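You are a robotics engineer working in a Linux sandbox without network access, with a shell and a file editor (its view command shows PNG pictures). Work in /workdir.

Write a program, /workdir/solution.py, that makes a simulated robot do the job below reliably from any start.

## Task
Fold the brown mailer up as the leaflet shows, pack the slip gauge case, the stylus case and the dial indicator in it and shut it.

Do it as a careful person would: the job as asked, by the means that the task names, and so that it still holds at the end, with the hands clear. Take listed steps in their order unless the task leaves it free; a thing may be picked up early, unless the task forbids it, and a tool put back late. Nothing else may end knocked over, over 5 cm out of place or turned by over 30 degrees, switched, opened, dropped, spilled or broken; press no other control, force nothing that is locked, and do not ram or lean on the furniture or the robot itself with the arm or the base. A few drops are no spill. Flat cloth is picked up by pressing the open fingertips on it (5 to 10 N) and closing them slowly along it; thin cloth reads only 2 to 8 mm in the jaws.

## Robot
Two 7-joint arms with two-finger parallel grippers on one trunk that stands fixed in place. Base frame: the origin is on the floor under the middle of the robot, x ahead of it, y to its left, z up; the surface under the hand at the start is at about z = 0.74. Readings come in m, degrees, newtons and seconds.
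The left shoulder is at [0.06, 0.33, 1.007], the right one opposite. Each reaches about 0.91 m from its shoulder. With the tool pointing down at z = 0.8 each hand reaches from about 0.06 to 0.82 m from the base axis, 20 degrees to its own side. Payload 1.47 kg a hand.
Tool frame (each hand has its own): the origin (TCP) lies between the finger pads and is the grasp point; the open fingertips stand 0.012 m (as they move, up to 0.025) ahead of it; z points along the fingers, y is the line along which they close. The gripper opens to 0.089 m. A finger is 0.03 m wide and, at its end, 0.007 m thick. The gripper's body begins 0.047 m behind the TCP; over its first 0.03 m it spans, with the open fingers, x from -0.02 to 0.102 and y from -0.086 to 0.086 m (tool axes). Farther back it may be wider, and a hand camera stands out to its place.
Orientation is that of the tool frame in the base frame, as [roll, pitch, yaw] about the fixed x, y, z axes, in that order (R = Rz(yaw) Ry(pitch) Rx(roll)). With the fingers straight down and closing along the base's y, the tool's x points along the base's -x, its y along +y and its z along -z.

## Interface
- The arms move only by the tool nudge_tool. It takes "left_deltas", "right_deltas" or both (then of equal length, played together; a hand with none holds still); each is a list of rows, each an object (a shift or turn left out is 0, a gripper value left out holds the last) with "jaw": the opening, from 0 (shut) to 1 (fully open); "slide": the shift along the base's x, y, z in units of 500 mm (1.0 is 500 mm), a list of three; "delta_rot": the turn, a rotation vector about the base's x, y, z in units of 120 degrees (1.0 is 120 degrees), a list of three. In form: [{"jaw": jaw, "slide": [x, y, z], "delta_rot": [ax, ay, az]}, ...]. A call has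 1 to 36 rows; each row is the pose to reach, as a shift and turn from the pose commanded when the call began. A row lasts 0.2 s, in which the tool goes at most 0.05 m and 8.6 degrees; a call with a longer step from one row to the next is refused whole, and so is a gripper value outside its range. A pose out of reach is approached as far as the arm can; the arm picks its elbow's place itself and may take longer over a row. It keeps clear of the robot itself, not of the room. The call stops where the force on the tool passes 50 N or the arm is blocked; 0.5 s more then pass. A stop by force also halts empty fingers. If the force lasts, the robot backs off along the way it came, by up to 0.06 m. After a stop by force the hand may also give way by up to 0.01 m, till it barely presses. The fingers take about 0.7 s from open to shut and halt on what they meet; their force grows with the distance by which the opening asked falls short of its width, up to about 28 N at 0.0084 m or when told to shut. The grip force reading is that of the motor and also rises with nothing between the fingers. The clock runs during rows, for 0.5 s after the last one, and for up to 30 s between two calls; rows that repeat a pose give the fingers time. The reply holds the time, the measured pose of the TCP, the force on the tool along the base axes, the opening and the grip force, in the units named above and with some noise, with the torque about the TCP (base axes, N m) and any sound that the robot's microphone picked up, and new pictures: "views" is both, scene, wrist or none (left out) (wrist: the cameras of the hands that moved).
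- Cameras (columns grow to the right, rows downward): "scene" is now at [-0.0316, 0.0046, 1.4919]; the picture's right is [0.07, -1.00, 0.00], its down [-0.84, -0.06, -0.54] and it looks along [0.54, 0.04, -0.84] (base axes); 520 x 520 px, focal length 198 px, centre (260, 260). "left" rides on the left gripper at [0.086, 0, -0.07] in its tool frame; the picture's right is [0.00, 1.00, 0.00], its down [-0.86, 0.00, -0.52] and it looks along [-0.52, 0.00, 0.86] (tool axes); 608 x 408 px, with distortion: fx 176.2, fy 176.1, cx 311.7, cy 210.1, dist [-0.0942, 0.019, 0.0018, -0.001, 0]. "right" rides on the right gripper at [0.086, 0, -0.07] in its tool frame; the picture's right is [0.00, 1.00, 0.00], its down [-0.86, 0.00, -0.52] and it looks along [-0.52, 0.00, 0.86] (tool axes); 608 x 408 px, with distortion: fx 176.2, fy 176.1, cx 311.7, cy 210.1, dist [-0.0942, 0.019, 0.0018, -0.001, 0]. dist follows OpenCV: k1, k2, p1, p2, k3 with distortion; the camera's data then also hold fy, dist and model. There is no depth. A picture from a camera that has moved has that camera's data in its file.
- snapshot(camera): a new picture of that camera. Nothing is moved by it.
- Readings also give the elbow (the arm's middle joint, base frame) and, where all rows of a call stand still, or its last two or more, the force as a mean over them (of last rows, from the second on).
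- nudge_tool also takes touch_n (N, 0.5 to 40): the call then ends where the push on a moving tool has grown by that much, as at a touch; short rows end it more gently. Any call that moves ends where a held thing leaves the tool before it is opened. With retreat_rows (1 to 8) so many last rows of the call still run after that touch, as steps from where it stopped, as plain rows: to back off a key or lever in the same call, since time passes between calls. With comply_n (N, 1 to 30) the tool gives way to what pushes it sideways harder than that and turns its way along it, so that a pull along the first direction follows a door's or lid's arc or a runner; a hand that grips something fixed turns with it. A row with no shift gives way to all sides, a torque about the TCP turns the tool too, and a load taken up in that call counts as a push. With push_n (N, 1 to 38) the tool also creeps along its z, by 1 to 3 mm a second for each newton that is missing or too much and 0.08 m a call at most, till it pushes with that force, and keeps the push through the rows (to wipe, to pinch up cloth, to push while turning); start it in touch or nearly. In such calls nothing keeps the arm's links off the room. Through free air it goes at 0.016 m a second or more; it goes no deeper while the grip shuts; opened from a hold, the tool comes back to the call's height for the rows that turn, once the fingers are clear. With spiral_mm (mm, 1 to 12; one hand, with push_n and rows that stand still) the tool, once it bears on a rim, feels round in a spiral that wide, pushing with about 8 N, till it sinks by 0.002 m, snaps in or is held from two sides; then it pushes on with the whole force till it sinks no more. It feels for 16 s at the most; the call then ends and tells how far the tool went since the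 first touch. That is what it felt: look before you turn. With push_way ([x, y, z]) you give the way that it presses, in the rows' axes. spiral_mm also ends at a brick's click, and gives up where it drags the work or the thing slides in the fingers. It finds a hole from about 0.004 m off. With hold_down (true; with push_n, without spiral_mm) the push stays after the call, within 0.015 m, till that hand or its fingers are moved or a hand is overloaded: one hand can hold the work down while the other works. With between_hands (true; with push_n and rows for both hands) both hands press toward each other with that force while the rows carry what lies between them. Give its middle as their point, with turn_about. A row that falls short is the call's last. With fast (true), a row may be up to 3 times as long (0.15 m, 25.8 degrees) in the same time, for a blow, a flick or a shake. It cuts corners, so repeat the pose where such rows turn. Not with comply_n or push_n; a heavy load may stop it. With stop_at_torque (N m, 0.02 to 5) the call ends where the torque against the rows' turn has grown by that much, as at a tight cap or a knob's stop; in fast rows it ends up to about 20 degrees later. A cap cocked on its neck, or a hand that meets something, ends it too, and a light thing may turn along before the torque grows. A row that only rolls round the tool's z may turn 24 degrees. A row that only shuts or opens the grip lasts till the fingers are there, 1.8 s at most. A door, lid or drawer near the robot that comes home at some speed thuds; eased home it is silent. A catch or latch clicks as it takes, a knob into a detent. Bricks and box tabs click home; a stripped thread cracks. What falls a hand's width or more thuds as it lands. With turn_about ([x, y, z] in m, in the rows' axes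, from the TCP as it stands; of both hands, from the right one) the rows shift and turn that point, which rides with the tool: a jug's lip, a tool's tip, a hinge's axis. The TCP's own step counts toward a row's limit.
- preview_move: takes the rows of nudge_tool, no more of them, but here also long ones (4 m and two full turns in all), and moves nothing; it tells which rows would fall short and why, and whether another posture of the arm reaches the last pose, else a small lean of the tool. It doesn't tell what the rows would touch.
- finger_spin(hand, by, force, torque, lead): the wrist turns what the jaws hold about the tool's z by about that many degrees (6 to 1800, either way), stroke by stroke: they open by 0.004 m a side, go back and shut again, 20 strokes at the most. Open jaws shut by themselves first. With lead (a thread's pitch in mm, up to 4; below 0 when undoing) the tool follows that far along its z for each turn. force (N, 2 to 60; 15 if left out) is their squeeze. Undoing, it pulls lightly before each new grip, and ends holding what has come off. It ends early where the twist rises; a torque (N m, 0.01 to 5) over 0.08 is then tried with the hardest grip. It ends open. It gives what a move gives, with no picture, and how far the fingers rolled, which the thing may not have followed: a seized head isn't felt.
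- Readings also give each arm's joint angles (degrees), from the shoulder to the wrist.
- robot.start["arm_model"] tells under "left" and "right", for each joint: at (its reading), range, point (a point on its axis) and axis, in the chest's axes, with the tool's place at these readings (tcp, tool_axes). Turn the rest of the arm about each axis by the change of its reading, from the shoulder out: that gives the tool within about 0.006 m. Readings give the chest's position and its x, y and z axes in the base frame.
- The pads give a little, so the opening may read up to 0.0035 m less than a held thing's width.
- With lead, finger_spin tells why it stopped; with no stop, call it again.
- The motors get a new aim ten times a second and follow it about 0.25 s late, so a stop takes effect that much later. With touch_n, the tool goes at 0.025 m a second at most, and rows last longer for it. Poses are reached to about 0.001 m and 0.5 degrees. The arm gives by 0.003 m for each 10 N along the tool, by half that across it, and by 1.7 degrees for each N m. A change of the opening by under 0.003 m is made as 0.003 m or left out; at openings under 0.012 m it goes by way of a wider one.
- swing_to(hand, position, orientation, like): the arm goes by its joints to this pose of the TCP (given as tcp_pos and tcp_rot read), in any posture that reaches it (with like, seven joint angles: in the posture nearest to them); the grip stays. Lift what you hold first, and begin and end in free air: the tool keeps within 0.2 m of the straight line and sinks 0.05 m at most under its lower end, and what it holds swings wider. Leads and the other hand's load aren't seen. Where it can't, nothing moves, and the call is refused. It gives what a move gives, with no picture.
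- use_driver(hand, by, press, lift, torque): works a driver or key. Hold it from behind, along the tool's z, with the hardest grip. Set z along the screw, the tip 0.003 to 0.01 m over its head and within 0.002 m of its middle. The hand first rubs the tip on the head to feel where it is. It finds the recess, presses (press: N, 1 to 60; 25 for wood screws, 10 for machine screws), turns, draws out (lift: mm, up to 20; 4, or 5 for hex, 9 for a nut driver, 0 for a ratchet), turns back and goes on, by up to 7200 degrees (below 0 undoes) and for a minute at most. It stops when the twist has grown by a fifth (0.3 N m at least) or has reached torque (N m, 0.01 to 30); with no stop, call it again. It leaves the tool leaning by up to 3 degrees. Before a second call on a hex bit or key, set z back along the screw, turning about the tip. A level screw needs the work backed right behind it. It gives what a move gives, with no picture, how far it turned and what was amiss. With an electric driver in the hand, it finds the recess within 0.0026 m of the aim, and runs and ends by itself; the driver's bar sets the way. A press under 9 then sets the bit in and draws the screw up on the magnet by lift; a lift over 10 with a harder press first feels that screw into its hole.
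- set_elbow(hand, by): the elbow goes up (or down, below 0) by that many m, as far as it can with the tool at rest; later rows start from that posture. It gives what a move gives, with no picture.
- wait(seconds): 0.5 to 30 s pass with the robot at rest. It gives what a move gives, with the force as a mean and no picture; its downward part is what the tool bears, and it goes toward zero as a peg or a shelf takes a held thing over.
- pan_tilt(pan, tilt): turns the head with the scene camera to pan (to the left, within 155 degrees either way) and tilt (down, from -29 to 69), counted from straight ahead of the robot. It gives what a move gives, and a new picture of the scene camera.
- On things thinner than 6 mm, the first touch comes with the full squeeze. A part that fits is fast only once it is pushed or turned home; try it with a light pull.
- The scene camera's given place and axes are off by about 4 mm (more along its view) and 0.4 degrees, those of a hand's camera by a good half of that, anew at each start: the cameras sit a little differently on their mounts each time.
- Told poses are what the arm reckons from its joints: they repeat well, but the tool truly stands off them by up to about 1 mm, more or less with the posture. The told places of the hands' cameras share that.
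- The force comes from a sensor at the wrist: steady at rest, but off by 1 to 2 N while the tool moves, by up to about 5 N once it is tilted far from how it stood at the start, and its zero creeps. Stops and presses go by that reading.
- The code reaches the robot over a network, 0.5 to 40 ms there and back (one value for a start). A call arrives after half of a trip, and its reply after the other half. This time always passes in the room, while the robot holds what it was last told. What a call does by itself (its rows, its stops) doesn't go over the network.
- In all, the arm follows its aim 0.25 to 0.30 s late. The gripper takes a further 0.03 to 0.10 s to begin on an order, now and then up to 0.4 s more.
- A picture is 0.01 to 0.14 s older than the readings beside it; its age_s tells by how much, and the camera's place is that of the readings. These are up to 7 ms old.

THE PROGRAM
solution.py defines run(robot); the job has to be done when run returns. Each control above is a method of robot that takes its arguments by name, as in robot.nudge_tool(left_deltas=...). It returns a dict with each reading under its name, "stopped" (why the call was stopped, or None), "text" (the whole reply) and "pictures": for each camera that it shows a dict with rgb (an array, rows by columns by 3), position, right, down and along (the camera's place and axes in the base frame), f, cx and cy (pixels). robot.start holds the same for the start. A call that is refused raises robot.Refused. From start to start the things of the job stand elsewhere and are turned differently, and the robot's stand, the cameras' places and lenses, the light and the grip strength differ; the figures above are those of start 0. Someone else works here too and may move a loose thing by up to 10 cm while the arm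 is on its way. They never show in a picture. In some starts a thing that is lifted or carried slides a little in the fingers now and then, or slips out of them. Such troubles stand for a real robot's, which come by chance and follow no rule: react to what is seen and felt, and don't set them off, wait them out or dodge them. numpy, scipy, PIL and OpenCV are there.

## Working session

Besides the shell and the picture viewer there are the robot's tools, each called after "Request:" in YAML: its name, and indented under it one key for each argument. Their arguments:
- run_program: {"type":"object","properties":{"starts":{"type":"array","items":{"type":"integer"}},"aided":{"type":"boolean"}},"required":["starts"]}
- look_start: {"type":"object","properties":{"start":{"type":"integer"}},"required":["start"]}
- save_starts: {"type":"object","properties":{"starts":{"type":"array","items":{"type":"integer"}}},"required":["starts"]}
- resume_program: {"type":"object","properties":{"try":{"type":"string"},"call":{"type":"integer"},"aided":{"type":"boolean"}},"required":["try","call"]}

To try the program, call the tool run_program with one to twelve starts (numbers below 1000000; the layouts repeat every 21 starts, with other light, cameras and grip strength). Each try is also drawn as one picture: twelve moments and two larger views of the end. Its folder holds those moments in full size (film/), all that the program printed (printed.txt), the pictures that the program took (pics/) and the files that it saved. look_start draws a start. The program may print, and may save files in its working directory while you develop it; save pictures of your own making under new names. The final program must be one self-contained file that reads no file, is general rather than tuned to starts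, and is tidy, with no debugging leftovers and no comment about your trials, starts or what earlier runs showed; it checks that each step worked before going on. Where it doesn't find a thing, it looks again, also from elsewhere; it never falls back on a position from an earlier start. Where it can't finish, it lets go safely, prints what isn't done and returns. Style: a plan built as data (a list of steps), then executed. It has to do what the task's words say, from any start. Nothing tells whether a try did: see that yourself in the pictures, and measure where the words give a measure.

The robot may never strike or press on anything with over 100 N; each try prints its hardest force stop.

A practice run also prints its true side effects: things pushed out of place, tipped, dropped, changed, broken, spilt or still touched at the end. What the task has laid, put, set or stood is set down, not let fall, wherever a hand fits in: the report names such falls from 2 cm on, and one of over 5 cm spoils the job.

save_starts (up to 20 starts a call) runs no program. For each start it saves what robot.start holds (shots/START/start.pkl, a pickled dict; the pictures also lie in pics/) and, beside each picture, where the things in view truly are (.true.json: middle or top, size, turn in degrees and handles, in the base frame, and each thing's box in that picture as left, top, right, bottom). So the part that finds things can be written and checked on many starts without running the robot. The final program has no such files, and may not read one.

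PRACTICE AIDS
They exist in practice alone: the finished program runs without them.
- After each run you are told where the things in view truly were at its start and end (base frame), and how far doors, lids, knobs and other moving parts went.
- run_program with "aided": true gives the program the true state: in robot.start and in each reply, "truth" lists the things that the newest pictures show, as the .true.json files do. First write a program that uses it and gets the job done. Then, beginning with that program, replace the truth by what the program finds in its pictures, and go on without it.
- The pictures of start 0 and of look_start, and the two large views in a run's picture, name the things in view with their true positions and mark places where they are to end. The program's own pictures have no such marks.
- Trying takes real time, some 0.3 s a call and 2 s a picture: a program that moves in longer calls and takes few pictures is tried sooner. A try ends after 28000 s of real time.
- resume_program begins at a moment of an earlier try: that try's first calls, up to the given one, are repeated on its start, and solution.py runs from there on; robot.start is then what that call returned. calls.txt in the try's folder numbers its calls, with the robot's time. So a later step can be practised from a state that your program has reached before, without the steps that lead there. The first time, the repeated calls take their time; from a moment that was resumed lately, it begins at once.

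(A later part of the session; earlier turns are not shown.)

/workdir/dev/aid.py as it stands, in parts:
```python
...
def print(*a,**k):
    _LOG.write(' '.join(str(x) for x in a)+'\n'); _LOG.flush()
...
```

```bash
sed -n 1100,1600p /workdir/solution.py
```

```text
        self.go('left', pinch(0, 0))
        require(1.5 < self.arms.opening('left') < 8, 'the left ears are not between the fingers')
        self.go('right', *[(None, None, 30)] * 3, self.wall_pinch('right', front, -30, 30))
        lowest = self.tip('left')[2] - arm * (cos((front + back) / 2) - cos(89.5))
        for push in (self.tip('left')[2] - lowest + 3, *[1.2] * 8):
            self.go('left', self.shifted('left', -push * UP), STAY, step=1.5)
            if self.tip('left')[2] < lowest + 0.6 or self.arms.force('left')[2] > 28:
                break
        require(self.tip('left')[2] < lowest + 2, 'the ears do not go down')
        self.press('left', 1, rows=8)
        self.folds.update({'front wall': NEARLY_UPRIGHT, 'back wall': NEARLY_UPRIGHT})
        self.look('right', free=['back wall'])
        require(self.folds['back wall'] > 84, 'the walls do not come upright')
        self.recentre('left')

    # -------- the side walls

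    def side_pinch(self, hand, x, z, lean, opening):
        """The point that puts the inner fingertip x out from the middle and z up."""
        s = SIDE[hand]
        R = aim([-s * sin(lean), 0, -cos(lean)], [0, -1, 0])
        return self.at([s * (x + opening / 2 * cos(lean)), -25, z - opening / 2 * sin(lean)], R, opening)

    def roll_side(self, hand):
        """Raises the side wall, rolls it over the ears and snaps it in, while the other hand holds the box."""
        holder = OTHER[hand]

        def pinch(*values):
            return self.side_pinch(hand, *values)

        def rising(angle, r=116):
            return pinch(HALF_X + r * cos(angle) + 7 * sin(angle), MID + r * sin(angle) - 7 * cos(angle), np.interp(angle, (6, 25), (42, 60)), 0)

        def rolling(angle, opening=None):
            reach = np.interp(angle, (110, 150), (38, 47))
            crease, r = (HALF_X, reach + 6.7) if angle < 90 else (91.6, reach)
            x, z = crease - r * sin(angle) + MID * cos(angle), MID + WALL + r * cos(angle) + MID * sin(angle)
            lean = np.interp(angle, (0, 90, 130, 155), (60, 45, 20, -3))
            return pinch(x, z, lean, opening or max(np.interp(angle, (0, 60, 70), (60, 66, 0)), (100.3 - x) / cos(lean)))

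        def closing(x, z, lean):
            return pinch(x, z, lean, (100.3 - 38 * sin(lean) - x) / cos(lean))
        self.arms.swing(hand, 'elbow out', pinch(255, 70, 40, 0)[1])
        self.go(hand, pinch(265, 150, 40, 0), pinch(255, 50, 40, 0), pinch(250, 8, 40, 0))
        level = (*self.arms.goal[holder], None)
        self.go(holder, self.tilted(holder, 9))
        self.go(hand, pinch(218, 6, 40, 0), pinch(214, 20, 42, 0))
        self.go(holder, level)
        self.go(hand, *[rising(angle) for angle in np.linspace(14, 50, 5)], *[rising(*row) for row in ramp((50, 116), (5, 90, 110))])
        self.go(hand, *[rolling(0, opening) for opening in range(10, 61, 10)], *[rolling(angle) for angle in np.linspace(10, 110, 15)])
        self.go(hand, *[rolling(angle) for angle in np.linspace(117, 155, 7)], closing(66, 17, -5), closing(61, 8, -8))
        self.go(hand, *[closing(*row) for row in ramp((61, 8, -8), (4, 73, 8.5, -8), (6, 83, 9.5, -5), (4, 91, 10, 0))], *[(None, None, 0)] * 2)
        require(6 < self.arms.opening(hand) < 14, f'the {hand} wall does not fold down inside')
        self.folds.update({'front wall': UPRIGHT, 'back wall': UPRIGHT, f'{hand} outer wall': 90, f'{hand} wall top': 93, f'{hand} inner wall': 86})

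    def seat_tabs(self, hand):
        """Presses on top of the side wall till its tabs click home."""
        s, R = SIDE[hand], from_front(0)
        self.go(hand, *[(None, None, 26)] * 2, self.at([s * 95, -20, 85], R, 26))
        for y, force in ((-20, 24), (15, 30), (-30, 30)):
            self.go(hand, self.at([s * 95, y, 85], R), STAY, self.at([s * 95, y, 72], R))
            self.press(hand, force, rows=6)
            self.lift(hand, by=35)
            if self.arms.clicks >= 2 * sum(self.folds[f'{side} outer wall'] > 0 for side in HANDS):
                return
        raise Trouble(f'the tabs of the {hand} wall do not click home')

    def take_side(self, hand):
        self.go(hand, self.side_pinch(hand, 82, 90, 0, 26), self.side_pinch(hand, 82, 35, 0, 26), (None, None, 0))
        require(6 < self.arms.opening(hand) < 14, f'the {hand} wall is not between the fingers')

    def leave_side(self, hand):
        self.go(hand, *[(None, None, 24)] * 2, self.shifted(hand, [0, -25 * (self.tip(hand)[2] < 20), 85]))

    # -------- packing

    def grip(self, name, place, lean, above=0, opening=0):
        """The point for a grip across the thing, as it lies at that place, with the camera opposite its x."""
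        R = turn(UP, place[2]) @ aim([sin(lean), 0, -cos(lean)], [-1, 0, 0])
        return np.array([*place[:2], TABLE + 2.4 + 15 * abs(sin(lean)) + above]) + R[:, 2] * (2 - tips_ahead(ITEMS[name].width)), R, opening

    def pick(self, name, outward=False):
        """Takes the thing from the table, with the fingers leaning as for packing or else outward, for a longer reach.

        Gives the hand, whether the thing's x points to the camera, and the lean.
        """
        item = ITEMS[name]
        wide = min(FULL, item.width + 26)
        for _ in range(6):
            place = self.lying[name]
            hand, arm = self.hand_for(place), self.from_shoulder(place)
            s, heading = SIDE[hand], np.degrees(np.arctan2(arm[1], arm[0]))
            yaw = heading - s * (110 + wrapped(-s * (place[2] - heading) - 110, 180))
            lean = np.interp(length(arm), (600, 700), (5, 18)) * cos(yaw - heading) if outward else PACKING_LEAN
            hover = self.arms.within(hand, place, 690)
            self.go(hand, *self.detour(hand, self.grip(name, (*hover, yaw), lean, 70, FULL)), STAY)
            seen = fit_item(self.eyes.views(hand), item, self.parts(), place)
            if seen is None:
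                self.seek(name)
                continue
            self.lying[name] = seen
            yaw += wrapped(seen[2] - yaw, 180)
            if length(seen[:2] - place[:2]) > 25 or -s * (yaw - heading) < 10:
                continue
            above, near, lowest = (self.grip(name, (*seen[:2], yaw), lean, height, wide) for height in (40, 17, 0))
            self.go(hand, above, near)
            if self.go(hand, lowest, touch_n=4, step=5):
                self.go(hand, (None, None, 0))
                if abs(self.arms.opening(hand) - item.width) < 6:
                    self.arms.carried = {hand: name}
                    return hand, abs(wrapped(seen[2] - yaw)) > 90, lean
            self.go(hand, *[(None, None, wide)] * 2, self.shifted(hand, 60 * UP))
        raise Trouble(f'the {name} does not come into the fingers')

    def detour(self, hand, point):
        """Points that take the hand high enough over the table, and round the standing lid, to that point."""
        height = max(self.arms.goal[hand][0][2], TABLE + 110)
        points = [self.arms.goal[hand][0]]
        if self.folds['back wall'] and max(points[0][0], point[0][0]) > self.place[0]:
            points.append(carry(lying(self.place), [SIDE[hand] * 280, -30, 0]))
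        over = np.array([*point[0][:2], max(point[0][2], TABLE + 110)]), *point[1:]
        return [(np.array([*p[:2], height]), None, None) for p in points] + self.round_to(hand, over) + [point]

    def round_to(self, hand, point):
        """Points that take the hand to that point, turning the way that keeps the wrist off its stop."""
        p, R = self.arms.goal[hand]
        midway = (np.array([*(p + point[0])[:2] / 2, point[0][2]]), turn(UP, -SIDE[hand] * 100) @ DOWN, None)
        return [midway, point] if length(twist(point[1], R)) > 140 else [point]

    def set_down(self, hand, name, lowest, slack):
        """Lowers the thing till it bears, and opens the fingers by slack."""
        self.go(hand, lowest, touch_n=3, step=2.5)
        self.arms.carried = {}
        self.go(hand, *[(None, None, ITEMS[name].width + slack)] * 3)

    def put_in(self, name):
        """Sets the thing down in the middle part of the box, then pushes it aside to leave room for the next."""
        item, idle = ITEMS[name], OTHER[self.hand_for(self.lying[name])]
        self.go(idle, self.aside(idle))
        hand, flipped, _ = self.pick(name)
        s, y = SIDE[hand], 4 + (0 if not item.stem else 5 if flipped else -9)

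        def held(x, y, above, lean=0):
            p, R, _ = self.grip(name, (*carry(lying(self.place), [x, y, 0])[:2], self.place[2] - SQUARE), PACKING_LEAN, above)
            T = about(p + R[:, 2] * 20, self.axes[:, 1], lean)
            return carry(T, p), T[:3, :3] @ R, None
        self.go(hand, self.shifted(hand, 28 * UP), *self.round_to(hand, held(s * ROOM_TO_TURN, -30, 28)), held(s * 180, -15, 28),
                held(s * 170, -10, 84), held(item.berth, -3, 84, item.lean), STAY, step=30)
        require(self.go(hand, held(item.berth, y, 65, item.lean), held(item.berth, y, 26, item.lean), touch_n=6, step=5),
                f'something is in the way of the {name}')
        self.set_down(hand, name, held(item.berth, y, -1, item.lean), 7)
        self.lying[name] = self.place.copy()
        if item.rest > item.berth:
            R, side = from_front(PACKING_LEAN), item.berth - item.width / 2 - 15
            self.go(hand, self.shifted(hand, 26 * UP), STAY)
            self.go(hand, self.at([side, y, 36], R))
            if self.go(hand, self.at([side, y, 26], R), self.at([side, y, 11], R), touch_n=5, step=5):
                self.go(hand, self.at([item.rest - item.width / 2 - 13, y, 11], R), step=7)
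                self.go(hand, self.shifted(hand, [-4, 0, 3]))
        self.go(hand, self.shifted(hand, [0, -15, 90]))

    def draw(self, spot, by):
        """Draws the thing that lies at that spot along under the fingertips."""
        hand, R = 'right' if spot[0] > 0 else 'left', from_front(5)
        self.go(OTHER[hand], self.aside(OTHER[hand]))
        self.go(hand, *self.detour(hand, self.at([*spot, 90], R)), STAY)
        self.go(hand, self.at([*spot, 12], R), touch_n=3, step=4)
        require(self.tip(hand)[2] < 30, 'something is in the way of the fingers')
        shifts = np.linspace(0, 1, 2 + int(length(by) / 4))[1:, None] * [*by, 0]
        self.go(hand, *[STAY] * 2, *[self.shifted(hand, shift) for shift in shifts], push_n=5, push_way=(-UP).tolist())
        self.lift(hand, by=80)

    def pack(self, name):
        """Puts the thing in the box, wherever it has come to lie, and sees that it leaves room for the flaps."""
        item = ITEMS[name]
        for _ in range(7):
            views = self.look(*HANDS)
            place = find_packed(views, item, self.place, self.folds)
            if place is None:
                if self.beside_box(name) is not None and self.note_items(views, [name]):
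                    self.seek(name)
                spot = self.beside_box(name)
                if spot is None:
                    self.put_in(name)
                else:
                    self.draw(spot, (np.sign(spot[0]) * (ROOM_TO_TURN + 20), -30) - spot)
                    self.lying[name] = np.array([*self.arms.goal[self.hand_for(self.lying[name])][0][:2], self.lying[name][2]])
                continue
            corners = item.parts(place)[0][:, :2]
            least, most = CLEAR_OF_FLAPS[0] - corners.min(0), CLEAR_OF_FLAPS[1] - corners.max(0)
            by = np.clip((item.rest, 3) - place[:2], least + 4, most - 4)
            if length(by) < 12 and (least < 0).all() and (most > 0).all():
                return
            self.draw(place[:2], by)
        raise Trouble(f'the {name} does not come to its place in the box')

    def beside_box(self, name):
        """Where the thing lies, if that is too near the box for the hand to turn over it."""
        spot = self.local([*self.lying[name][:2], TABLE])[:2]
        return spot if abs(spot[0]) < ROOM_TO_TURN - 20 else None

    # -------- the lid

    def centre_box(self):
        self.look(*HANDS, free=['lid'])
        if length(self.place[:2] - self.site[:2]) > 15 or abs(self.place[2] - SQUARE) > 4:
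            self.take_side('left')
            self.recentre('left')
            self.leave_side('left')
            self.look(*HANDS, free=['lid'])

    def wing_pinch(self, hand, wing, lid, opening, above=0, lead=0):
        s = SIDE[hand]
        on = folded({'back wall': UPRIGHT, 'lid': lid, f'{hand} wing': wing})[f'{hand} wing']
        return self.at([s * (WING_CREASE + 30) + self.slid, LID_CREASE + 80 + above, MID], aim([0, -1, 0], [s * cos(lead), 0, sin(lead)]), opening, on)

    def move_wings(self, *rows, **options):
        return self.arms.move({hand: [self.wing_pinch(hand, *row) for row in rows] for hand in HANDS}, **options)

    def take_wings(self):
        """Comes down astride both wings and closes on them, which bends them part of the way in."""
        self.centre_box()
        lid = self.folds['lid']
        self.arms.move({hand: [self.aside(hand)] for hand in HANDS})
        for hand in HANDS:
            self.arms.swing(hand, 'over the wing', self.wing_pinch(hand, 0, lid, 66, 0, WING_BITE)[1])
        self.move_wings((0, lid, 66, 130, WING_BITE), (0, lid, 66, 100, WING_BITE), (0, lid, 66, 100, WING_BITE))
        require(self.move_wings((0, lid, 66, 0, WING_BITE), touch_n=8, step=5), 'the fingers do not get astride the wings')
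        bite = [(WING_BITE - lead, lid, CARD + 1 + 30 * sin(lead) / cos(lead), 0, lead) for lead in np.linspace(WING_BITE, 0, 9)]
        self.move_wings((0, lid, 52, 0, WING_BITE), *bite[:4])
        self.move_wings(*bite[4:], (WING_BITE, lid, 0))
        require(all(1.5 < self.arms.opening(hand) < 6 for hand in HANDS), 'the wings are not between the fingers')

    def fold_wings(self):
        """Folds the wings in and tilts the lid by them till they are between the side walls.

        If the box has turned while the fingers closed, they sit unevenly on the wings, and the hands allow for that.
        """
        place, lid = self.place, self.folds['lid']
        self.folds.update({'left wing': WING_BITE, 'right wing': WING_BITE})
        self.locate(self.eyes.views(*HANDS), ['lid', 'left wing', 'right wing'])
        skew, self.place = np.clip(self.place[2] - place[2], -7, 7), place
        self.slid = WING_CREASE * sin(skew) / sin(WING_BITE)
        self.move_wings(*ramp((WING_BITE, lid, 0), (2, WING_BITE + 5, lid, 0), (5, 96, lid, 0), (3, 96, lid, 0), (4, 96, 28, 0),
                              (2, 91, 42, 0), (2, 91, LID_TILT, 0)))
        self.folds.update({'lid': LID_TILT, 'left wing': 89, 'right wing': 89})

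    def leave_wing(self, hand):
        self.go(hand, *[self.wing_pinch(hand, 89, LID_TILT, 16)] * 3, self.wing_pinch(hand, 89, LID_TILT, 16, 45))
        self.go(hand, self.shifted(hand, [SIDE[hand] * 70, 20, 70]))

    def tuck_pinch(self, lid, tuck, opening, out=0):
        on = folded({'back wall': UPRIGHT, 'lid': lid, 'tuck': tuck})['tuck']
        return self.at([58 + out, TUCK_CREASE + 36, MID], aim([-1, 0, 0], [0, -1, 0]), opening, on)

    def take_tuck(self):
        """The right hand goes from its wing to the tuck flap, so that the lid is held all the time."""
        self.leave_wing('right')
        self.arms.swing('right', 'level', self.tuck_pinch(LID_TILT, 0, 40)[1])
        self.go('right', self.tuck_pinch(LID_TILT, 0, 40, 120), self.tuck_pinch(LID_TILT, 0, 40))
        self.go('right', self.tuck_pinch(LID_TILT, 0, 0))
        require(1.5 < self.arms.opening('right') < 6, 'the tuck flap is not between the fingers')
        self.leave_wing('left')

    def straddle(self, lid, tuck, on_lid, on_tuck, gap=0, back=0):
        """The point with one fingertip on the lid and one on the tuck flap, that far from the crease between them."""
        moved = folded({'back wall': UPRIGHT, 'lid': lid, 'tuck': tuck})
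        top = carry(moved['lid'], [-25, TUCK_CREASE - on_lid, 0])
        front = carry(moved['tuck'], [-25, TUCK_CREASE + on_tuck, -gap])
        return self.at((top + front) / 2 + np.array([0, -0.3, 1]) * back, aim(np.cross(top - front, [1, 0, 0]), [-1, 0, 0]), length(top - front))

    def fold_tuck(self):
        """The right hand creases the tuck flap and leaves it, with the lid, in the fork of the left hand."""
        lid = LID_TILT
        self.arms.swing('left', 'camera out', self.straddle(lid, 0, 45, 30, 3)[1])
        self.go('left', *[self.straddle(lid, 0, 45, 30, 3, back) for back in (70, 10, 0)])
        for angles in ([*np.linspace(8, 88, 11), 88, 88, 88], np.linspace(80, 40, 6)):
            self.arms.move({'right': [self.tuck_pinch(lid, angle, 0) for angle in angles],
                            'left': [self.straddle(lid + 2, angle, 45, 32, 4) for angle in angles]})
        self.go('right', *[self.tuck_pinch(lid + 1, 40, 24)] * 3)
        self.go('right', self.tuck_pinch(lid + 1, 40, 24, 70))

    def shut(self):
        """While the right hand holds the box, the left one guides the tuck flap in and presses the lid home."""
        def on_lid(angle, lean, opening):
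            tip = carry(folded({'back wall': UPRIGHT, 'lid': angle})['lid'], [-25, TUCK_CREASE - 48, 0])
            return self.at(tip - np.array([0, cos(lean), sin(lean)]) * opening / 2, aim([0, sin(lean), -cos(lean)], [-1, 0, 0]), opening)
        hold = aim([-sin(68), 0, -cos(68)], [0, 1, 0])
        self.go('right', self.at([130, 10, 100], hold), self.at([115, 10, 84], hold), self.at([94.5, 10, 77], hold))
        self.press('right', 15, rows=3, hold_down=True)
        self.go('left', *[self.straddle(*row) for row in ramp((LID_TILT + 2, 40, 45, 32), (10, LID_TILT, 130, 50, 42))])
        self.go('left', *[self.straddle(*row) for row in ramp((LID_TILT, 130, 50, 42), (5, 69, 126, 50, 40))])
        self.go('left', *[on_lid(*row) for row in ramp((70, 25, 44), (2, 70, 18, 64), (4, 73, -10, 70))])
        self.go('left', *[on_lid(angle, -10, 70) for angle in (78, 83, 88)])
        self.press('left', 10, rows=15)
        self.lift('right', by=80)
        self.lift('left', by=80)
        self.folds.update({'lid': 89, 'tuck': 89})
        self.arms.move({hand: [self.shifted(hand, [SIDE[hand] * 90, -20, 60])] for hand in HANDS})

    def feel_lid(self):
        """Feels whether the front of the lid has stayed down, and presses it again if it hasn't."""
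        self.elbows_up()
        R = from_front(0)
        for _ in range(3):
            self.look(*HANDS, free=['lid'])
            self.go('left', self.at([0, -35, 140], R), self.at([0, -35, 105], R), STAY)
            touched = not self.go('left', self.at([0, -35, 62], R), touch_n=1.5, step=2)
            height = self.tip('left')[2]
            require(touched, 'the lid is not to be felt')
            if height > WALL + 7:
                self.press('left', 10, rows=15)
            self.go('left', self.shifted('left', 60 * UP), self.vantage('left'))
            if height <= WALL + 7:
                return
        raise Trouble('the lid does not stay shut')

    def let_go(self):
        """Sets down what a hand carries, opens the fingers a little and takes both hands up and out of the way."""
        carried, self.arms.carried = self.arms.carried, {}
        self.arms.sync(*HANDS)
        for hand, name in carried.items():
            if self.arms.opening(hand) > 10:
                x, y, z = self.tip(hand)
                if abs(x) < ROOM_TO_TURN and self.folds['back wall']:
                    self.go(hand, self.shifted(hand, [0, 0, 88 - z]), self.shifted(hand, [SIDE[hand] * (ROOM_TO_TURN + 20) - x, -30 - y, 88 - z]))
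                self.go(hand, self.shifted(hand, -max(self.tip(hand)[2] - 3, 0) * UP), touch_n=3, step=5)
            self.lying[name] = np.array([*self.arms.goal[hand][0][:2], 0])
        self.arms.move({hand: [(None, None, min(FULL, self.arms.opening(hand) + 16))] * 3 for hand in HANDS})
        for hand in HANDS:
            p, R = self.arms.goal[hand]
            if p[2] < TABLE + 180:
                with suppress(Trouble):
                    self.go(hand, (p - 70 * R[:, 2], None, None))
                self.arms.sync(hand)
                self.arms.rise(hand, 200)


Step = namedtuple('Step', 'words method arguments tries', defaults=((), 1))
PLAN = [
    Step('find the blank and the things to pack', Job.survey, tries=2),
    Step('make room and slide the blank to the work place', Job.make_room, tries=6),
    Step('calibrate the hand cameras', Job.calibrate, tries=3),
    Step('fold the front wall up', Job.raise_front_wall, tries=6),
    Step('fold the back wall up', Job.raise_back_wall, tries=4),
    Step('fold the right ears in', Job.fold_ears, ['right'], tries=3),
    Step('fold the left ears in', Job.fold_ears, ['left'], tries=3),
    Step('set the walls square', Job.square_up, tries=4),
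    Step('roll the right wall over its ears', Job.roll_side, ['right']),
    Step('click the right tabs home', Job.seat_tabs, ['right']),
    Step('take hold of the right wall', Job.take_side, ['right']),
    Step('let go of the left ears', Job.leave_side, ['left']),
    Step('roll the left wall over its ears', Job.roll_side, ['left']),
    Step('click the left tabs home', Job.seat_tabs, ['left']),
    Step('let go of the right wall', Job.leave_side, ['right']),
    Step('bring the elbows up', Job.elbows_up, tries=3),
    *[Step(f'pack the {name}', Job.pack, [name], tries=6) for name in ITEMS],
    Step('take hold of the wings', Job.take_wings, tries=4),
    Step('fold the wings in', Job.fold_wings),
    Step('take hold of the tuck flap', Job.take_tuck),
    Step('fold the tuck flap', Job.fold_tuck),
    Step('shut the lid', Job.shut),
    Step('make sure that the lid stays shut', Job.feel_lid, tries=2),
]


def perform(job, step):
    """Does the step, letting go and starting afresh after a trouble; tells whether it is done."""
    for attempt in range(step.tries):
        try:
            if attempt:
                job.elbows_up()
            step.method(job, *step.arguments)
            return True
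        except (Trouble, job.arms.robot.Refused) as trouble:
            print(f'Could not {step.words}: {trouble}.')
        try:
            job.let_go()
        except (Trouble, job.arms.robot.Refused) as trouble:
            print(f'Could not take the hands away: {trouble}.')
    return False


def run(robot):
    job = Job(robot)
    for index, step in enumerate(PLAN):
        if not perform(job, step):
            print('Not done:', '; '.join(later.words for later in PLAN[index:]) + '.')
            return
    print('The mailer is folded, packed and shut.')
```

```bash
cd /workdir && python3 -m pyflakes solution.py 2>&1 | head; python3 - <<'E'
import ast,re,collections
src=open('/workdir/solution.py').read()
t=ast.parse(src)
loads=collections.Counter()
for n in ast.walk(t):
    if isinstance(n,ast.Name) and isinstance(n.ctx,ast.Load): loads[n.id]+=1
    if isinstance(n,ast.Attribute) and isinstance(n.ctx,ast.Load): loads[n.attr]+=1
for n in ast.walk(t):
    if isinstance(n,(ast.FunctionDef,ast.ClassDef)) and not loads[n.name] and not n.name.startswith('__'): print('unused def',n.name)
    if isinstance(n,ast.Name) and isinstance(n.ctx,ast.Store) and not loads[n.id] and n.id!='_': print('unused name',n.id,n.lineno)
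    if isinstance(n,ast.Attribute) and isinstance(n.ctx,ast.Store) and not loads[n.attr]: print('unused attr',n.attr,n.lineno)
for f in ast.walk(t):
    if isinstance(f,ast.FunctionDef):
        l={n.id for n in ast.walk(f) if isinstance(n,ast.Name) and isinstance(n.ctx,ast.Load)}
        s={n.id for n in ast.walk(f) if isinstance(n,ast.Name) and isinstance(n.ctx,ast.Store)}|{a.arg for a in f.args.args}
        u=s-l-{'_','self','cls'}
        if u: print('unused in',f.name,u)
print('max line',max(map(len,src.split('\n'))))
print(re.findall(r'truth|open\(|pickle|print\(.*',src))
E
cp /workdir/solution.py /tmp/final_v1.py
```

```text
python3.13: No module named pyflakes
unused def run
unused def joints
max line 183
["print(f'Could not {step.words}: {trouble}.')", "print(f'Could not take the hands away: {trouble}.')", "print('Not done:', '; '.join(later.words for later in PLAN[index:]) + '.')", "print('The mailer is folded, packed and shut.')"]
```

Request:
run_program:
  starts: [20,200,201,202,203,204,205,206,207,208,209,210]
  aided: false

```text
start 20: the program ran to its end; ended at 642 s after 346 calls; force stops 0; side effects: none; picture: runs/059_start20/film.png
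truly, at the start (base frame, m): brown mailer middle [0.605, -0.089, 0.741], turned 54.0 degrees; slip gauge case middle [0.407, -0.362, 0.749], turned -168.0 degrees; brown mailer inside top [0.602, -0.087, 0.743], turned 54.0 degrees; stylus case middle [0.589, -0.384, 0.748], turned 68.0 degrees; dial indicator middle [0.439, 0.321, 0.748], turned -124.0 degrees; brown mailer right lid wing middle [0.52, 0.111, 0.741], turned to 0.0 degrees (shut 90.0, open 0.0); brown mailer lid middle [0.454, 0.021, 0.741], turned to -0.0 degrees (shut 90.0, open 0.0); brown mailer tuck flap middle [0.383, 0.074, 0.741], turned to -0.0 degrees (shut 90.0, open 0.0); brown mailer right back ear middle [0.602, 0.065, 0.741], turned to 0.0 degrees (shut 90.0, open 0.0); brown mailer back wall middle [0.529, -0.033, 0.741], turned to -0.0 degrees (shut 90.0, open 0.0); brown mailer left lid wing middle [0.388, -0.068, 0.741], turned to 0.0 degrees (shut 90.0, open 0.0); brown mailer right outer wall middle [0.682, 0.017, 0.741], turned to 0.0 degrees (shut 90.0, open 0.0); brown mailer left back ear middle [0.458, -0.133, 0.741], turned to 0.0 degrees (shut 90.0, open 0.0); brown mailer right wall top middle [0.703, 0.046, 0.741], turned to 0.0 degrees (shut 90.0, open 0.0); brown mailer right inner wall middle [0.724, 0.074, 0.741], turned to 0.0 degrees (shut 90.0, open 0.0); brown mailer left inner wall middle [0.485, -0.252, 0.741], turned to 0.0 degrees (shut 90.0, open 0.0)
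truly, at the end (base frame, m): brown mailer left wall top middle [0.503, 0.085, 0.806], turned to 91.0 degrees (shut 90.0, open 0.0); brown mailer right wall top middle [0.5, -0.105, 0.806], turned to 91.1 degrees (shut 90.0, open 0.0); brown mailer left lid wing middle [0.503, 0.078, 0.78], turned to 89.1 degrees (shut 90.0, open 0.0); brown mailer left outer wall middle [0.503, 0.089, 0.774], turned to 89.6 degrees (shut 90.0, open 0.0); brown mailer right lid wing middle [0.501, -0.098, 0.78], turned to 88.0 degrees (shut 90.0, open 0.0); brown mailer left inner wall middle [0.503, 0.082, 0.774], turned to 88.4 degrees (shut 90.0, open 0.0); brown mailer right outer wall middle [0.5, -0.108, 0.774], turned to 89.6 degrees (shut 90.0, open 0.0); brown mailer right inner wall middle [0.5, -0.102, 0.774], turned to 89.3 degrees (shut 90.0, open 0.0); brown mailer lid middle [0.502, -0.01, 0.804], turned to 91.0 degrees (shut 90.0, open 0.0); brown mailer front wall middle [0.44, -0.009, 0.774], turned to 89.2 degrees (shut 90.0, open 0.0); brown mailer tuck flap middle [0.443, -0.009, 0.773], turned to 88.6 degrees (shut 90.0, open 0.0); brown mailer back wall middle [0.562, -0.011, 0.774], turned to 91.2 degrees (shut 90.0, open 0.0)
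truly, parts that move: brown mailer right lid wing turns from 90 (shut) to 0 (open) degrees: 0 at the start, -4.2 to 91.2 on the way, 88 at the end; brown mailer lid turns from 90 (shut) to 0 (open) degrees: -0 at the start, -3.1 to 91 on the way, 91 at the end; brown mailer tuck flap turns from 90 (shut) to 0 (open) degrees: -0 at the start, -0.4 to 119.4 on the way, 88.6 at the end; brown mailer right back ear turns from 90 (shut) to 0 (open) degrees: 0 at the start, -6.4 to 172 on the way, 89.6 at the end; brown mailer back wall turns from 90 (shut) to 0 (open) degrees: -0 at the start, -0 to 91.2 on the way, 91.2 at the end; brown mailer left lid wing turns from 90 (shut) to 0 (open) degrees: 0 at the start, -4.9 to 90.6 on the way, 89.1 at the end; brown mailer right outer wall turns from 90 (shut) to 0 (open) degrees: 0 at the start, 0 to 90.4 on the way, 89.6 at the end; brown mailer left back ear turns from 90 (shut) to 0 (open) degrees: 0 at the start, -6.4 to 172 on the way, 89.6 at the end
The mailer is folded, packed and shut.

start 200: the program ran to its end; ended at 720 s after 409 calls; force stops 0; side effects: none; picture: runs/059_start200/film.png
truly, at the start (base frame, m): brown mailer middle [0.482, -0.116, 0.741], turned -82.0 degrees; slip gauge case middle [0.65, -0.44, 0.749], turned 90.0 degrees; brown mailer inside top [0.486, -0.116, 0.743], turned -82.0 degrees; stylus case middle [0.662, -0.304, 0.748], turned 13.0 degrees; dial indicator middle [0.615, 0.178, 0.748], turned 77.0 degrees; brown mailer right front ear middle [0.407, -0.25, 0.741], turned to -0.0 degrees (shut 90.0, open 0.0); brown mailer left front ear middle [0.374, -0.008, 0.741], turned to -0.0 degrees (shut 90.0, open 0.0); brown mailer left wall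 top middle [0.459, 0.049, 0.741], turned to 0.0 degrees (shut 90.0, open 0.0); brown mailer left outer wall middle [0.464, 0.013, 0.741], turned to 0.0 degrees (shut 90.0, open 0.0); brown mailer left inner wall middle [0.455, 0.084, 0.741], turned to 0.0 degrees (shut 90.0, open 0.0); brown mailer right outer wall middle [0.5, -0.246, 0.741], turned to 0.0 degrees (shut 90.0, open 0.0); brown mailer right wall top middle [0.505, -0.282, 0.741], turned to 0.0 degrees (shut 90.0, open 0.0); brown mailer front wall middle [0.389, -0.129, 0.741], turned to 0.0 degrees (shut 90.0, open 0.0); brown mailer right inner wall middle [0.509, -0.317, 0.741], turned to 0.0 degrees (shut 90.0, open 0.0); brown mailer left back ear middle [0.557, 0.017, 0.741], turned to 0.0 degrees (shut 90.0, open 0.0); brown mailer right back ear middle [0.59, -0.225, 0.741], turned to 0.0 degrees (shut 90.0, open 0.0)
truly, at the end (base frame, m): brown mailer left wall top middle [0.497, 0.058, 0.806], turned to 92.2 degrees (shut 90.0, open 0.0); brown mailer right wall top middle [0.495, -0.132, 0.806], turned to 91.1 degrees (shut 90.0, open 0.0); brown mailer left lid wing middle [0.497, 0.05, 0.78], turned to 89.1 degrees (shut 90.0, open 0.0); brown mailer left outer wall middle [0.497, 0.061, 0.774], turned to 89.6 degrees (shut 90.0, open 0.0); brown mailer right lid wing middle [0.495, -0.125, 0.78], turned to 89.1 degrees (shut 90.0, open 0.0); brown mailer right outer wall middle [0.495, -0.136, 0.774], turned to 89.6 degrees (shut 90.0, open 0.0); brown mailer left inner wall middle [0.497, 0.054, 0.774], turned to 87.2 degrees (shut 90.0, open 0.0); brown mailer right inner wall middle [0.495, -0.129, 0.774], turned to 88.2 degrees (shut 90.0, open 0.0); brown mailer lid middle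 [0.496, -0.037, 0.804], turned to 91.0 degrees (shut 90.0, open 0.0); brown mailer front wall middle [0.434, -0.036, 0.774], turned to 89.2 degrees (shut 90.0, open 0.0); brown mailer tuck flap middle [0.437, -0.037, 0.773], turned to 88.6 degrees (shut 90.0, open 0.0); brown mailer back wall middle [0.557, -0.038, 0.774], turned to 91.2 degrees (shut 90.0, open 0.0); leaflet middle [0.848, 0.281, 0.873], turned -87.0 degrees
truly, parts that move: brown mailer right front ear turns from 90 (shut) to 0 (open) degrees: -0 at the start, -0.1 to 172 on the way, 89.5 at the end; brown mailer left front ear turns from 90 (shut) to 0 (open) degrees: -0 at the start, -0.1 to 172 on the way, 89.5 at the end; brown mailer left wall top turns from 90 (shut) to 0 (open) degrees: 0 at the start, -0.7 to 97.9 on the way, 92.2 at the end; brown mailer left outer wall turns from 90 (shut) to 0 (open) degrees: 0 at the start, -0.1 to 90.4 on the way, 89.6 at the end; brown mailer left inner wall turns from 90 (shut) to 0 (open) degrees: 0 at the start, 0 to 101.4 on the way, 87.2 at the end; brown mailer right outer wall turns from 90 (shut) to 0 (open) degrees: 0 at the start, 0 to 90.4 on the way, 89.6 at the end; brown mailer right wall top turns from 90 (shut) to 0 (open) degrees: 0 at the start, 0 to 98.4 on the way, 91.1 at the end; brown mailer front wall turns from 90 (shut) to 0 (open) degrees: 0 at the start, 0 to 133.7 on the way, 89.2 at the end
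Could not make room and slide the blank to the work place: the stylus case slipped out of the fingers.
Could not pack the slip gauge case: the slip gauge case slipped out of the fingers.
Could not pack the slip gauge case: the slip gauge case slipped out of the fingers.
Could not pack the dial indicator: the dial indicator slipped out of the fingers.
The mailer is folded, packed and shut.

start 201: the program ran to its end; ended at 622 s after 342 calls; force stops 0; side effects: none; picture: runs/059_start201/film.png
truly, at the start (base frame, m): brown mailer middle [0.588, 0.067, 0.741], turned 100.0 degrees; slip gauge case middle [0.625, -0.296, 0.749], turned 166.0 degrees; brown mailer inside top [0.584, 0.066, 0.743], turned 100.0 degrees; stylus case middle [0.482, -0.221, 0.748], turned 147.0 degrees; dial indicator middle [0.559, 0.422, 0.748], turned 74.0 degrees; brown mailer right back ear middle [0.476, 0.171, 0.741], turned to 0.0 degrees (shut 90.0, open 0.0); brown mailer right lid wing middle [0.384, 0.144, 0.741], turned to 0.0 degrees (shut 90.0, open 0.0); brown mailer right outer wall middle [0.565, 0.196, 0.741], turned to 0.0 degrees (shut 90.0, open 0.0); brown mailer right wall top middle [0.559, 0.231, 0.741], turned to 0.0 degrees (shut 90.0, open 0.0); brown mailer back wall middle [0.496, 0.05, 0.741], turned to -0.0 degrees (shut 90.0, open 0.0); brown mailer right inner wall middle [0.553, 0.266, 0.741], turned to 0.0 degrees (shut 90.0, open 0.0); brown mailer lid middle [0.405, 0.034, 0.741], turned to -0.0 degrees (shut 90.0, open 0.0); brown mailer left lid wing middle [0.423, -0.075, 0.741], turned to 0.0 degrees (shut 90.0, open 0.0); brown mailer left back ear middle [0.518, -0.07, 0.741], turned to 0.0 degrees (shut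 90.0, open 0.0); brown mailer right front ear middle [0.658, 0.204, 0.741], turned to -0.0 degrees (shut 90.0, open 0.0); brown mailer tuck flap middle [0.317, 0.019, 0.741], turned to -0.0 degrees (shut 90.0, open 0.0)
truly, at the end (base frame, m): brown mailer left wall top middle [0.494, 0.085, 0.806], turned to 92.6 degrees (shut 90.0, open 0.0); brown mailer right wall top middle [0.495, -0.105, 0.806], turned to 92.3 degrees (shut 90.0, open 0.0); brown mailer left lid wing middle [0.495, 0.077, 0.78], turned to 89.1 degrees (shut 90.0, open 0.0); brown mailer right lid wing middle [0.496, -0.097, 0.78], turned to 88.9 degrees (shut 90.0, open 0.0); brown mailer left outer wall middle [0.494, 0.089, 0.774], turned to 89.6 degrees (shut 90.0, open 0.0); brown mailer right outer wall middle [0.495, -0.108, 0.774], turned to 89.6 degrees (shut 90.0, open 0.0); brown mailer left inner wall middle [0.494, 0.081, 0.774], turned to 86.7 degrees (shut 90.0, open 0.0); brown mailer right inner wall middle [0.495, -0.101, 0.774], turned to 87.2 degrees (shut 90.0, open 0.0); brown mailer lid middle [0.495, -0.01, 0.804], turned to 91.0 degrees (shut 90.0, open 0.0); brown mailer front wall middle [0.433, -0.01, 0.774], turned to 89.2 degrees (shut 90.0, open 0.0); brown mailer tuck flap middle [0.436, -0.01, 0.773], turned to 88.6 degrees (shut 90.0, open 0.0); brown mailer back wall middle [0.556, -0.009, 0.774], turned to 91.2 degrees (shut 90.0, open 0.0)
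truly, parts that move: brown mailer right back ear turns from 90 (shut) to 0 (open) degrees: 0 at the start, -6.5 to 172 on the way, 89.6 at the end; brown mailer right lid wing turns from 90 (shut) to 0 (open) degrees: 0 at the start, -5.3 to 90.1 on the way, 88.9 at the end; brown mailer right outer wall turns from 90 (shut) to 0 (open) degrees: 0 at the start, 0 to 90.4 on the way, 89.6 at the end; brown mailer right wall top turns from 90 (shut) to 0 (open) degrees: 0 at the start, 0 to 98.6 on the way, 92.3 at the end; brown mailer back wall turns from 90 (shut) to 0 (open) degrees: -0 at the start, -0.5 to 91.2 on the way, 91.2 at the end; brown mailer right inner wall turns from 90 (shut) to 0 (open) degrees: 0 at the start, -0.1 to 102.6 on the way, 87.2 at the end; brown mailer lid turns from 90 (shut) to 0 (open) degrees: -0 at the start, -2.5 to 91 on the way, 91 at the end; brown mailer left lid wing turns from 90 (shut) to 0 (open) degrees: 0 at the start, -4.9 to 91.3 on the way, 89.1 at the end
The mailer is folded, packed and shut.

start 202: the program ran to its end; ended at 587 s after 321 calls; force stops 0; side effects: none; picture: runs/059_start202/film.png
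truly, at the start (base frame, m): brown mailer middle [0.443, -0.08, 0.741], turned -112.0 degrees; slip gauge case middle [0.448, -0.427, 0.749], turned 70.0 degrees; brown mailer inside top [0.447, -0.081, 0.743], turned -112.0 degrees; stylus case middle [0.651, -0.335, 0.748], turned 172.0 degrees; dial indicator middle [0.432, 0.229, 0.748], turned -171.0 degrees; brown mailer right inner wall middle [0.367, -0.267, 0.741], turned to 0.0 degrees (shut 90.0, open 0.0); brown mailer right wall top middle [0.38, -0.234, 0.741], turned to 0.0 degrees (shut 90.0, open 0.0); brown mailer left front ear middle [0.404, 0.069, 0.741], turned to -0.0 degrees (shut 90.0, open 0.0); brown mailer right back ear middle [0.483, -0.228, 0.741], turned to 0.0 degrees (shut 90.0, open 0.0); brown mailer right outer wall middle [0.394, -0.201, 0.741], turned to 0.0 degrees (shut 90.0, open 0.0); brown mailer front wall middle [0.357, -0.044, 0.741], turned to 0.0 degrees (shut 90.0, open 0.0); brown mailer left outer wall middle [0.493, 0.042, 0.741], turned to 0.0 degrees (shut 90.0, open 0.0); brown mailer left wall top middle [0.506, 0.075, 0.741], turned to 0.0 degrees (shut 90.0, open 0.0); brown mailer left inner wall middle [0.52, 0.107, 0.741], turned to 0.0 degrees (shut 90.0, open 0.0); brown mailer right lid wing middle [0.575, -0.253, 0.741], turned to 0.0 degrees (shut 90.0, open 0.0); brown mailer right front ear middle [0.311, -0.158, 0.741], turned to -0.0 degrees (shut 90.0, open 0.0)
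truly, at the end (base frame, m): brown mailer left wall top middle [0.471, 0.036, 0.806], turned to 92.3 degrees (shut 90.0, open 0.0); brown mailer right wall top middle [0.471, -0.155, 0.806], turned to 92.0 degrees (shut 90.0, open 0.0); brown mailer left lid wing middle [0.472, 0.028, 0.78], turned to 89.1 degrees (shut 90.0, open 0.0); brown mailer right lid wing middle [0.472, -0.147, 0.78], turned to 88.9 degrees (shut 90.0, open 0.0); brown mailer left outer wall middle [0.471, 0.039, 0.774], turned to 89.6 degrees (shut 90.0, open 0.0); brown mailer right outer wall middle [0.471, -0.158, 0.774], turned to 89.6 degrees (shut 90.0, open 0.0); brown mailer left inner wall middle [0.471, 0.032, 0.774], turned to 87.1 degrees (shut 90.0, open 0.0); brown mailer right inner wall middle [0.471, -0.151, 0.774], turned to 87.6 degrees (shut 90.0, open 0.0); brown mailer lid middle [0.472, -0.06, 0.804], turned to 91.0 degrees (shut 90.0, open 0.0); brown mailer front wall middle [0.409, -0.06, 0.774], turned to 89.2 degrees (shut 90.0, open 0.0); brown mailer tuck flap middle [0.412, -0.06, 0.773], turned to 88.6 degrees (shut 90.0, open 0.0); brown mailer back wall middle [0.532, -0.06, 0.774], turned to 91.2 degrees (shut 90.0, open 0.0); leaflet middle [0.756, 0.319, 0.873], turned -100.0 degrees
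truly, parts that move: brown mailer right inner wall turns from 90 (shut) to 0 (open) degrees: 0 at the start, 0 to 102.4 on the way, 87.6 at the end; brown mailer right wall top turns from 90 (shut) to 0 (open) degrees: 0 at the start, 0 to 98 on the way, 92 at the end; brown mailer left front ear turns from 90 (shut) to 0 (open) degrees: -0 at the start, -0.8 to 172 on the way, 89.5 at the end; brown mailer right back ear turns from 90 (shut) to 0 (open) degrees: 0 at the start, -5.7 to 172 on the way, 89.6 at the end; brown mailer right outer wall turns from 90 (shut) to 0 (open) degrees: 0 at the start, 0 to 90.4 on the way, 89.6 at the end; brown mailer front wall turns from 90 (shut) to 0 (open) degrees: 0 at the start, 0 to 134.7 on the way, 89.2 at the end; brown mailer left outer wall turns from 90 (shut) to 0 (open) degrees: 0 at the start, -0.2 to 90.4 on the way, 89.6 at the end; brown mailer left wall top turns from 90 (shut) to 0 (open) degrees: 0 at the start, -0.7 to 98.8 on the way, 92.3 at the end
The mailer is folded, packed and shut.

start 203: the program ran to its end; ended at 565 s after 319 calls; force stops 0; side effects: none; picture: runs/059_start203/film.png
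truly, at the start (base frame, m): brown mailer middle [0.484, 0.007, 0.741], turned -98.0 degrees; slip gauge case middle [0.777, -0.346, 0.749], turned -138.0 degrees; brown mailer inside top [0.488, 0.007, 0.743], turned -98.0 degrees; stylus case middle [0.447, -0.288, 0.748], turned -54.0 degrees; dial indicator middle [0.523, 0.336, 0.748], turned -25.0 degrees; brown mailer right inner wall middle [0.455, -0.193, 0.741], turned to 0.0 degrees (shut 90.0, open 0.0); brown mailer right wall top middle [0.46, -0.158, 0.741], turned to 0.0 degrees (shut 90.0, open 0.0); brown mailer right outer wall middle [0.465, -0.123, 0.741], turned to 0.0 degrees (shut 90.0, open 0.0); brown mailer left front ear middle [0.41, 0.141, 0.741], turned to -0.0 degrees (shut 90.0, open 0.0); brown mailer right back ear middle [0.558, -0.127, 0.741], turned to 0.0 degrees (shut 90.0, open 0.0); brown mailer left wall top middle [0.508, 0.172, 0.741], turned to 0.0 degrees (shut 90.0, open 0.0); brown mailer left outer wall middle [0.503, 0.137, 0.741], turned to 0.0 degrees (shut 90.0, open 0.0); brown mailer left inner wall middle [0.513, 0.207, 0.741], turned to 0.0 degrees (shut 90.0, open 0.0); brown mailer right front ear middle [0.375, -0.101, 0.741], turned to -0.0 degrees (shut 90.0, open 0.0); brown mailer front wall middle [0.391, 0.02, 0.741], turned to 0.0 degrees (shut 90.0, open 0.0); brown mailer right lid wing middle [0.654, -0.13, 0.741], turned to 0.0 degrees (shut 90.0, open 0.0)
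truly, at the end (base frame, m): brown mailer left wall top middle [0.501, 0.086, 0.806], turned to 91.4 degrees (shut 90.0, open 0.0); brown mailer right wall top middle [0.5, -0.105, 0.806], turned to 91.6 degrees (shut 90.0, open 0.0); brown mailer left lid wing middle [0.501, 0.078, 0.78], turned to 89.1 degrees (shut 90.0, open 0.0); brown mailer left outer wall middle [0.501, 0.089, 0.774], turned to 89.6 degrees (shut 90.0, open 0.0); brown mailer right lid wing middle [0.501, -0.097, 0.78], turned to 88.4 degrees (shut 90.0, open 0.0); brown mailer left inner wall middle [0.501, 0.082, 0.774], turned to 88.0 degrees (shut 90.0, open 0.0); brown mailer right outer wall middle [0.5, -0.108, 0.774], turned to 89.6 degrees (shut 90.0, open 0.0); brown mailer right inner wall middle [0.5, -0.101, 0.774], turned to 88.3 degrees (shut 90.0, open 0.0); brown mailer lid middle [0.501, -0.009, 0.804], turned to 91.0 degrees (shut 90.0, open 0.0); brown mailer front wall middle [0.439, -0.009, 0.774], turned to 89.2 degrees (shut 90.0, open 0.0); brown mailer tuck flap middle [0.442, -0.009, 0.773], turned to 88.6 degrees (shut 90.0, open 0.0); brown mailer back wall middle [0.561, -0.01, 0.774], turned to 91.2 degrees (shut 90.0, open 0.0)
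truly, parts that move: brown mailer right inner wall turns from 90 (shut) to 0 (open) degrees: 0 at the start, 0 to 105.1 on the way, 88.3 at the end; brown mailer right wall top turns from 90 (shut) to 0 (open) degrees: 0 at the start, 0 to 98.2 on the way, 91.6 at the end; brown mailer right outer wall turns from 90 (shut) to 0 (open) degrees: 0 at the start, 0 to 90.4 on the way, 89.6 at the end; brown mailer left front ear turns from 90 (shut) to 0 (open) degrees: -0 at the start, -1.4 to 172 on the way, 89.5 at the end; brown mailer right back ear turns from 90 (shut) to 0 (open) degrees: 0 at the start, -6.1 to 172 on the way, 89.6 at the end; brown mailer left wall top turns from 90 (shut) to 0 (open) degrees: 0 at the start, -0.7 to 99 on the way, 91.4 at the end; brown mailer left outer wall turns from 90 (shut) to 0 (open) degrees: 0 at the start, 0 to 90.4 on the way, 89.6 at the end; brown mailer left inner wall turns from 90 (shut) to 0 (open) degrees: 0 at the start, 0 to 109 on the way, 88 at the end
The mailer is folded, packed and shut.

start 204: the program ran to its end; ended at 602 s after 328 calls; force stops 0; side effects: none; picture: runs/059_start204/film.png
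truly, at the start (base frame, m): brown mailer middle [0.513, -0.209, 0.741], turned -37.0 degrees; slip gauge case middle [0.39, -0.479, 0.749], turned 18.0 degrees; brown mailer inside top [0.516, -0.206, 0.743], turned -37.0 degrees; stylus case middle [0.513, -0.457, 0.748], turned -119.0 degrees; dial indicator middle [0.588, 0.229, 0.748], turned 53.0 degrees; brown mailer right front ear middle [0.554, -0.358, 0.741], turned to -0.0 degrees (shut 90.0, open 0.0); brown mailer front wall middle [0.456, -0.284, 0.741], turned to 0.0 degrees (shut 90.0, open 0.0); brown mailer left back ear middle [0.472, -0.061, 0.741], turned to 0.0 degrees (shut 90.0, open 0.0); brown mailer left lid wing middle [0.539, 0.007, 0.741], turned to 0.0 degrees (shut 90.0, open 0.0); brown mailer right outer wall middle [0.617, -0.289, 0.741], turned to 0.0 degrees (shut 90.0, open 0.0); brown mailer right wall top middle [0.646, -0.311, 0.741], turned to 0.0 degrees (shut 90.0, open 0.0); brown mailer left wall top middle [0.381, -0.108, 0.741], turned to 0.0 degrees (shut 90.0, open 0.0); brown mailer left inner wall middle [0.353, -0.087, 0.741], turned to 0.0 degrees (shut 90.0, open 0.0); brown mailer right inner wall middle [0.674, -0.332, 0.741], turned to 0.0 degrees (shut 90.0, open 0.0); brown mailer left outer wall middle [0.409, -0.13, 0.741], turned to 0.0 degrees (shut 90.0, open 0.0); brown mailer lid middle [0.627, -0.061, 0.741], turned to -0.0 degrees (shut 90.0, open 0.0)
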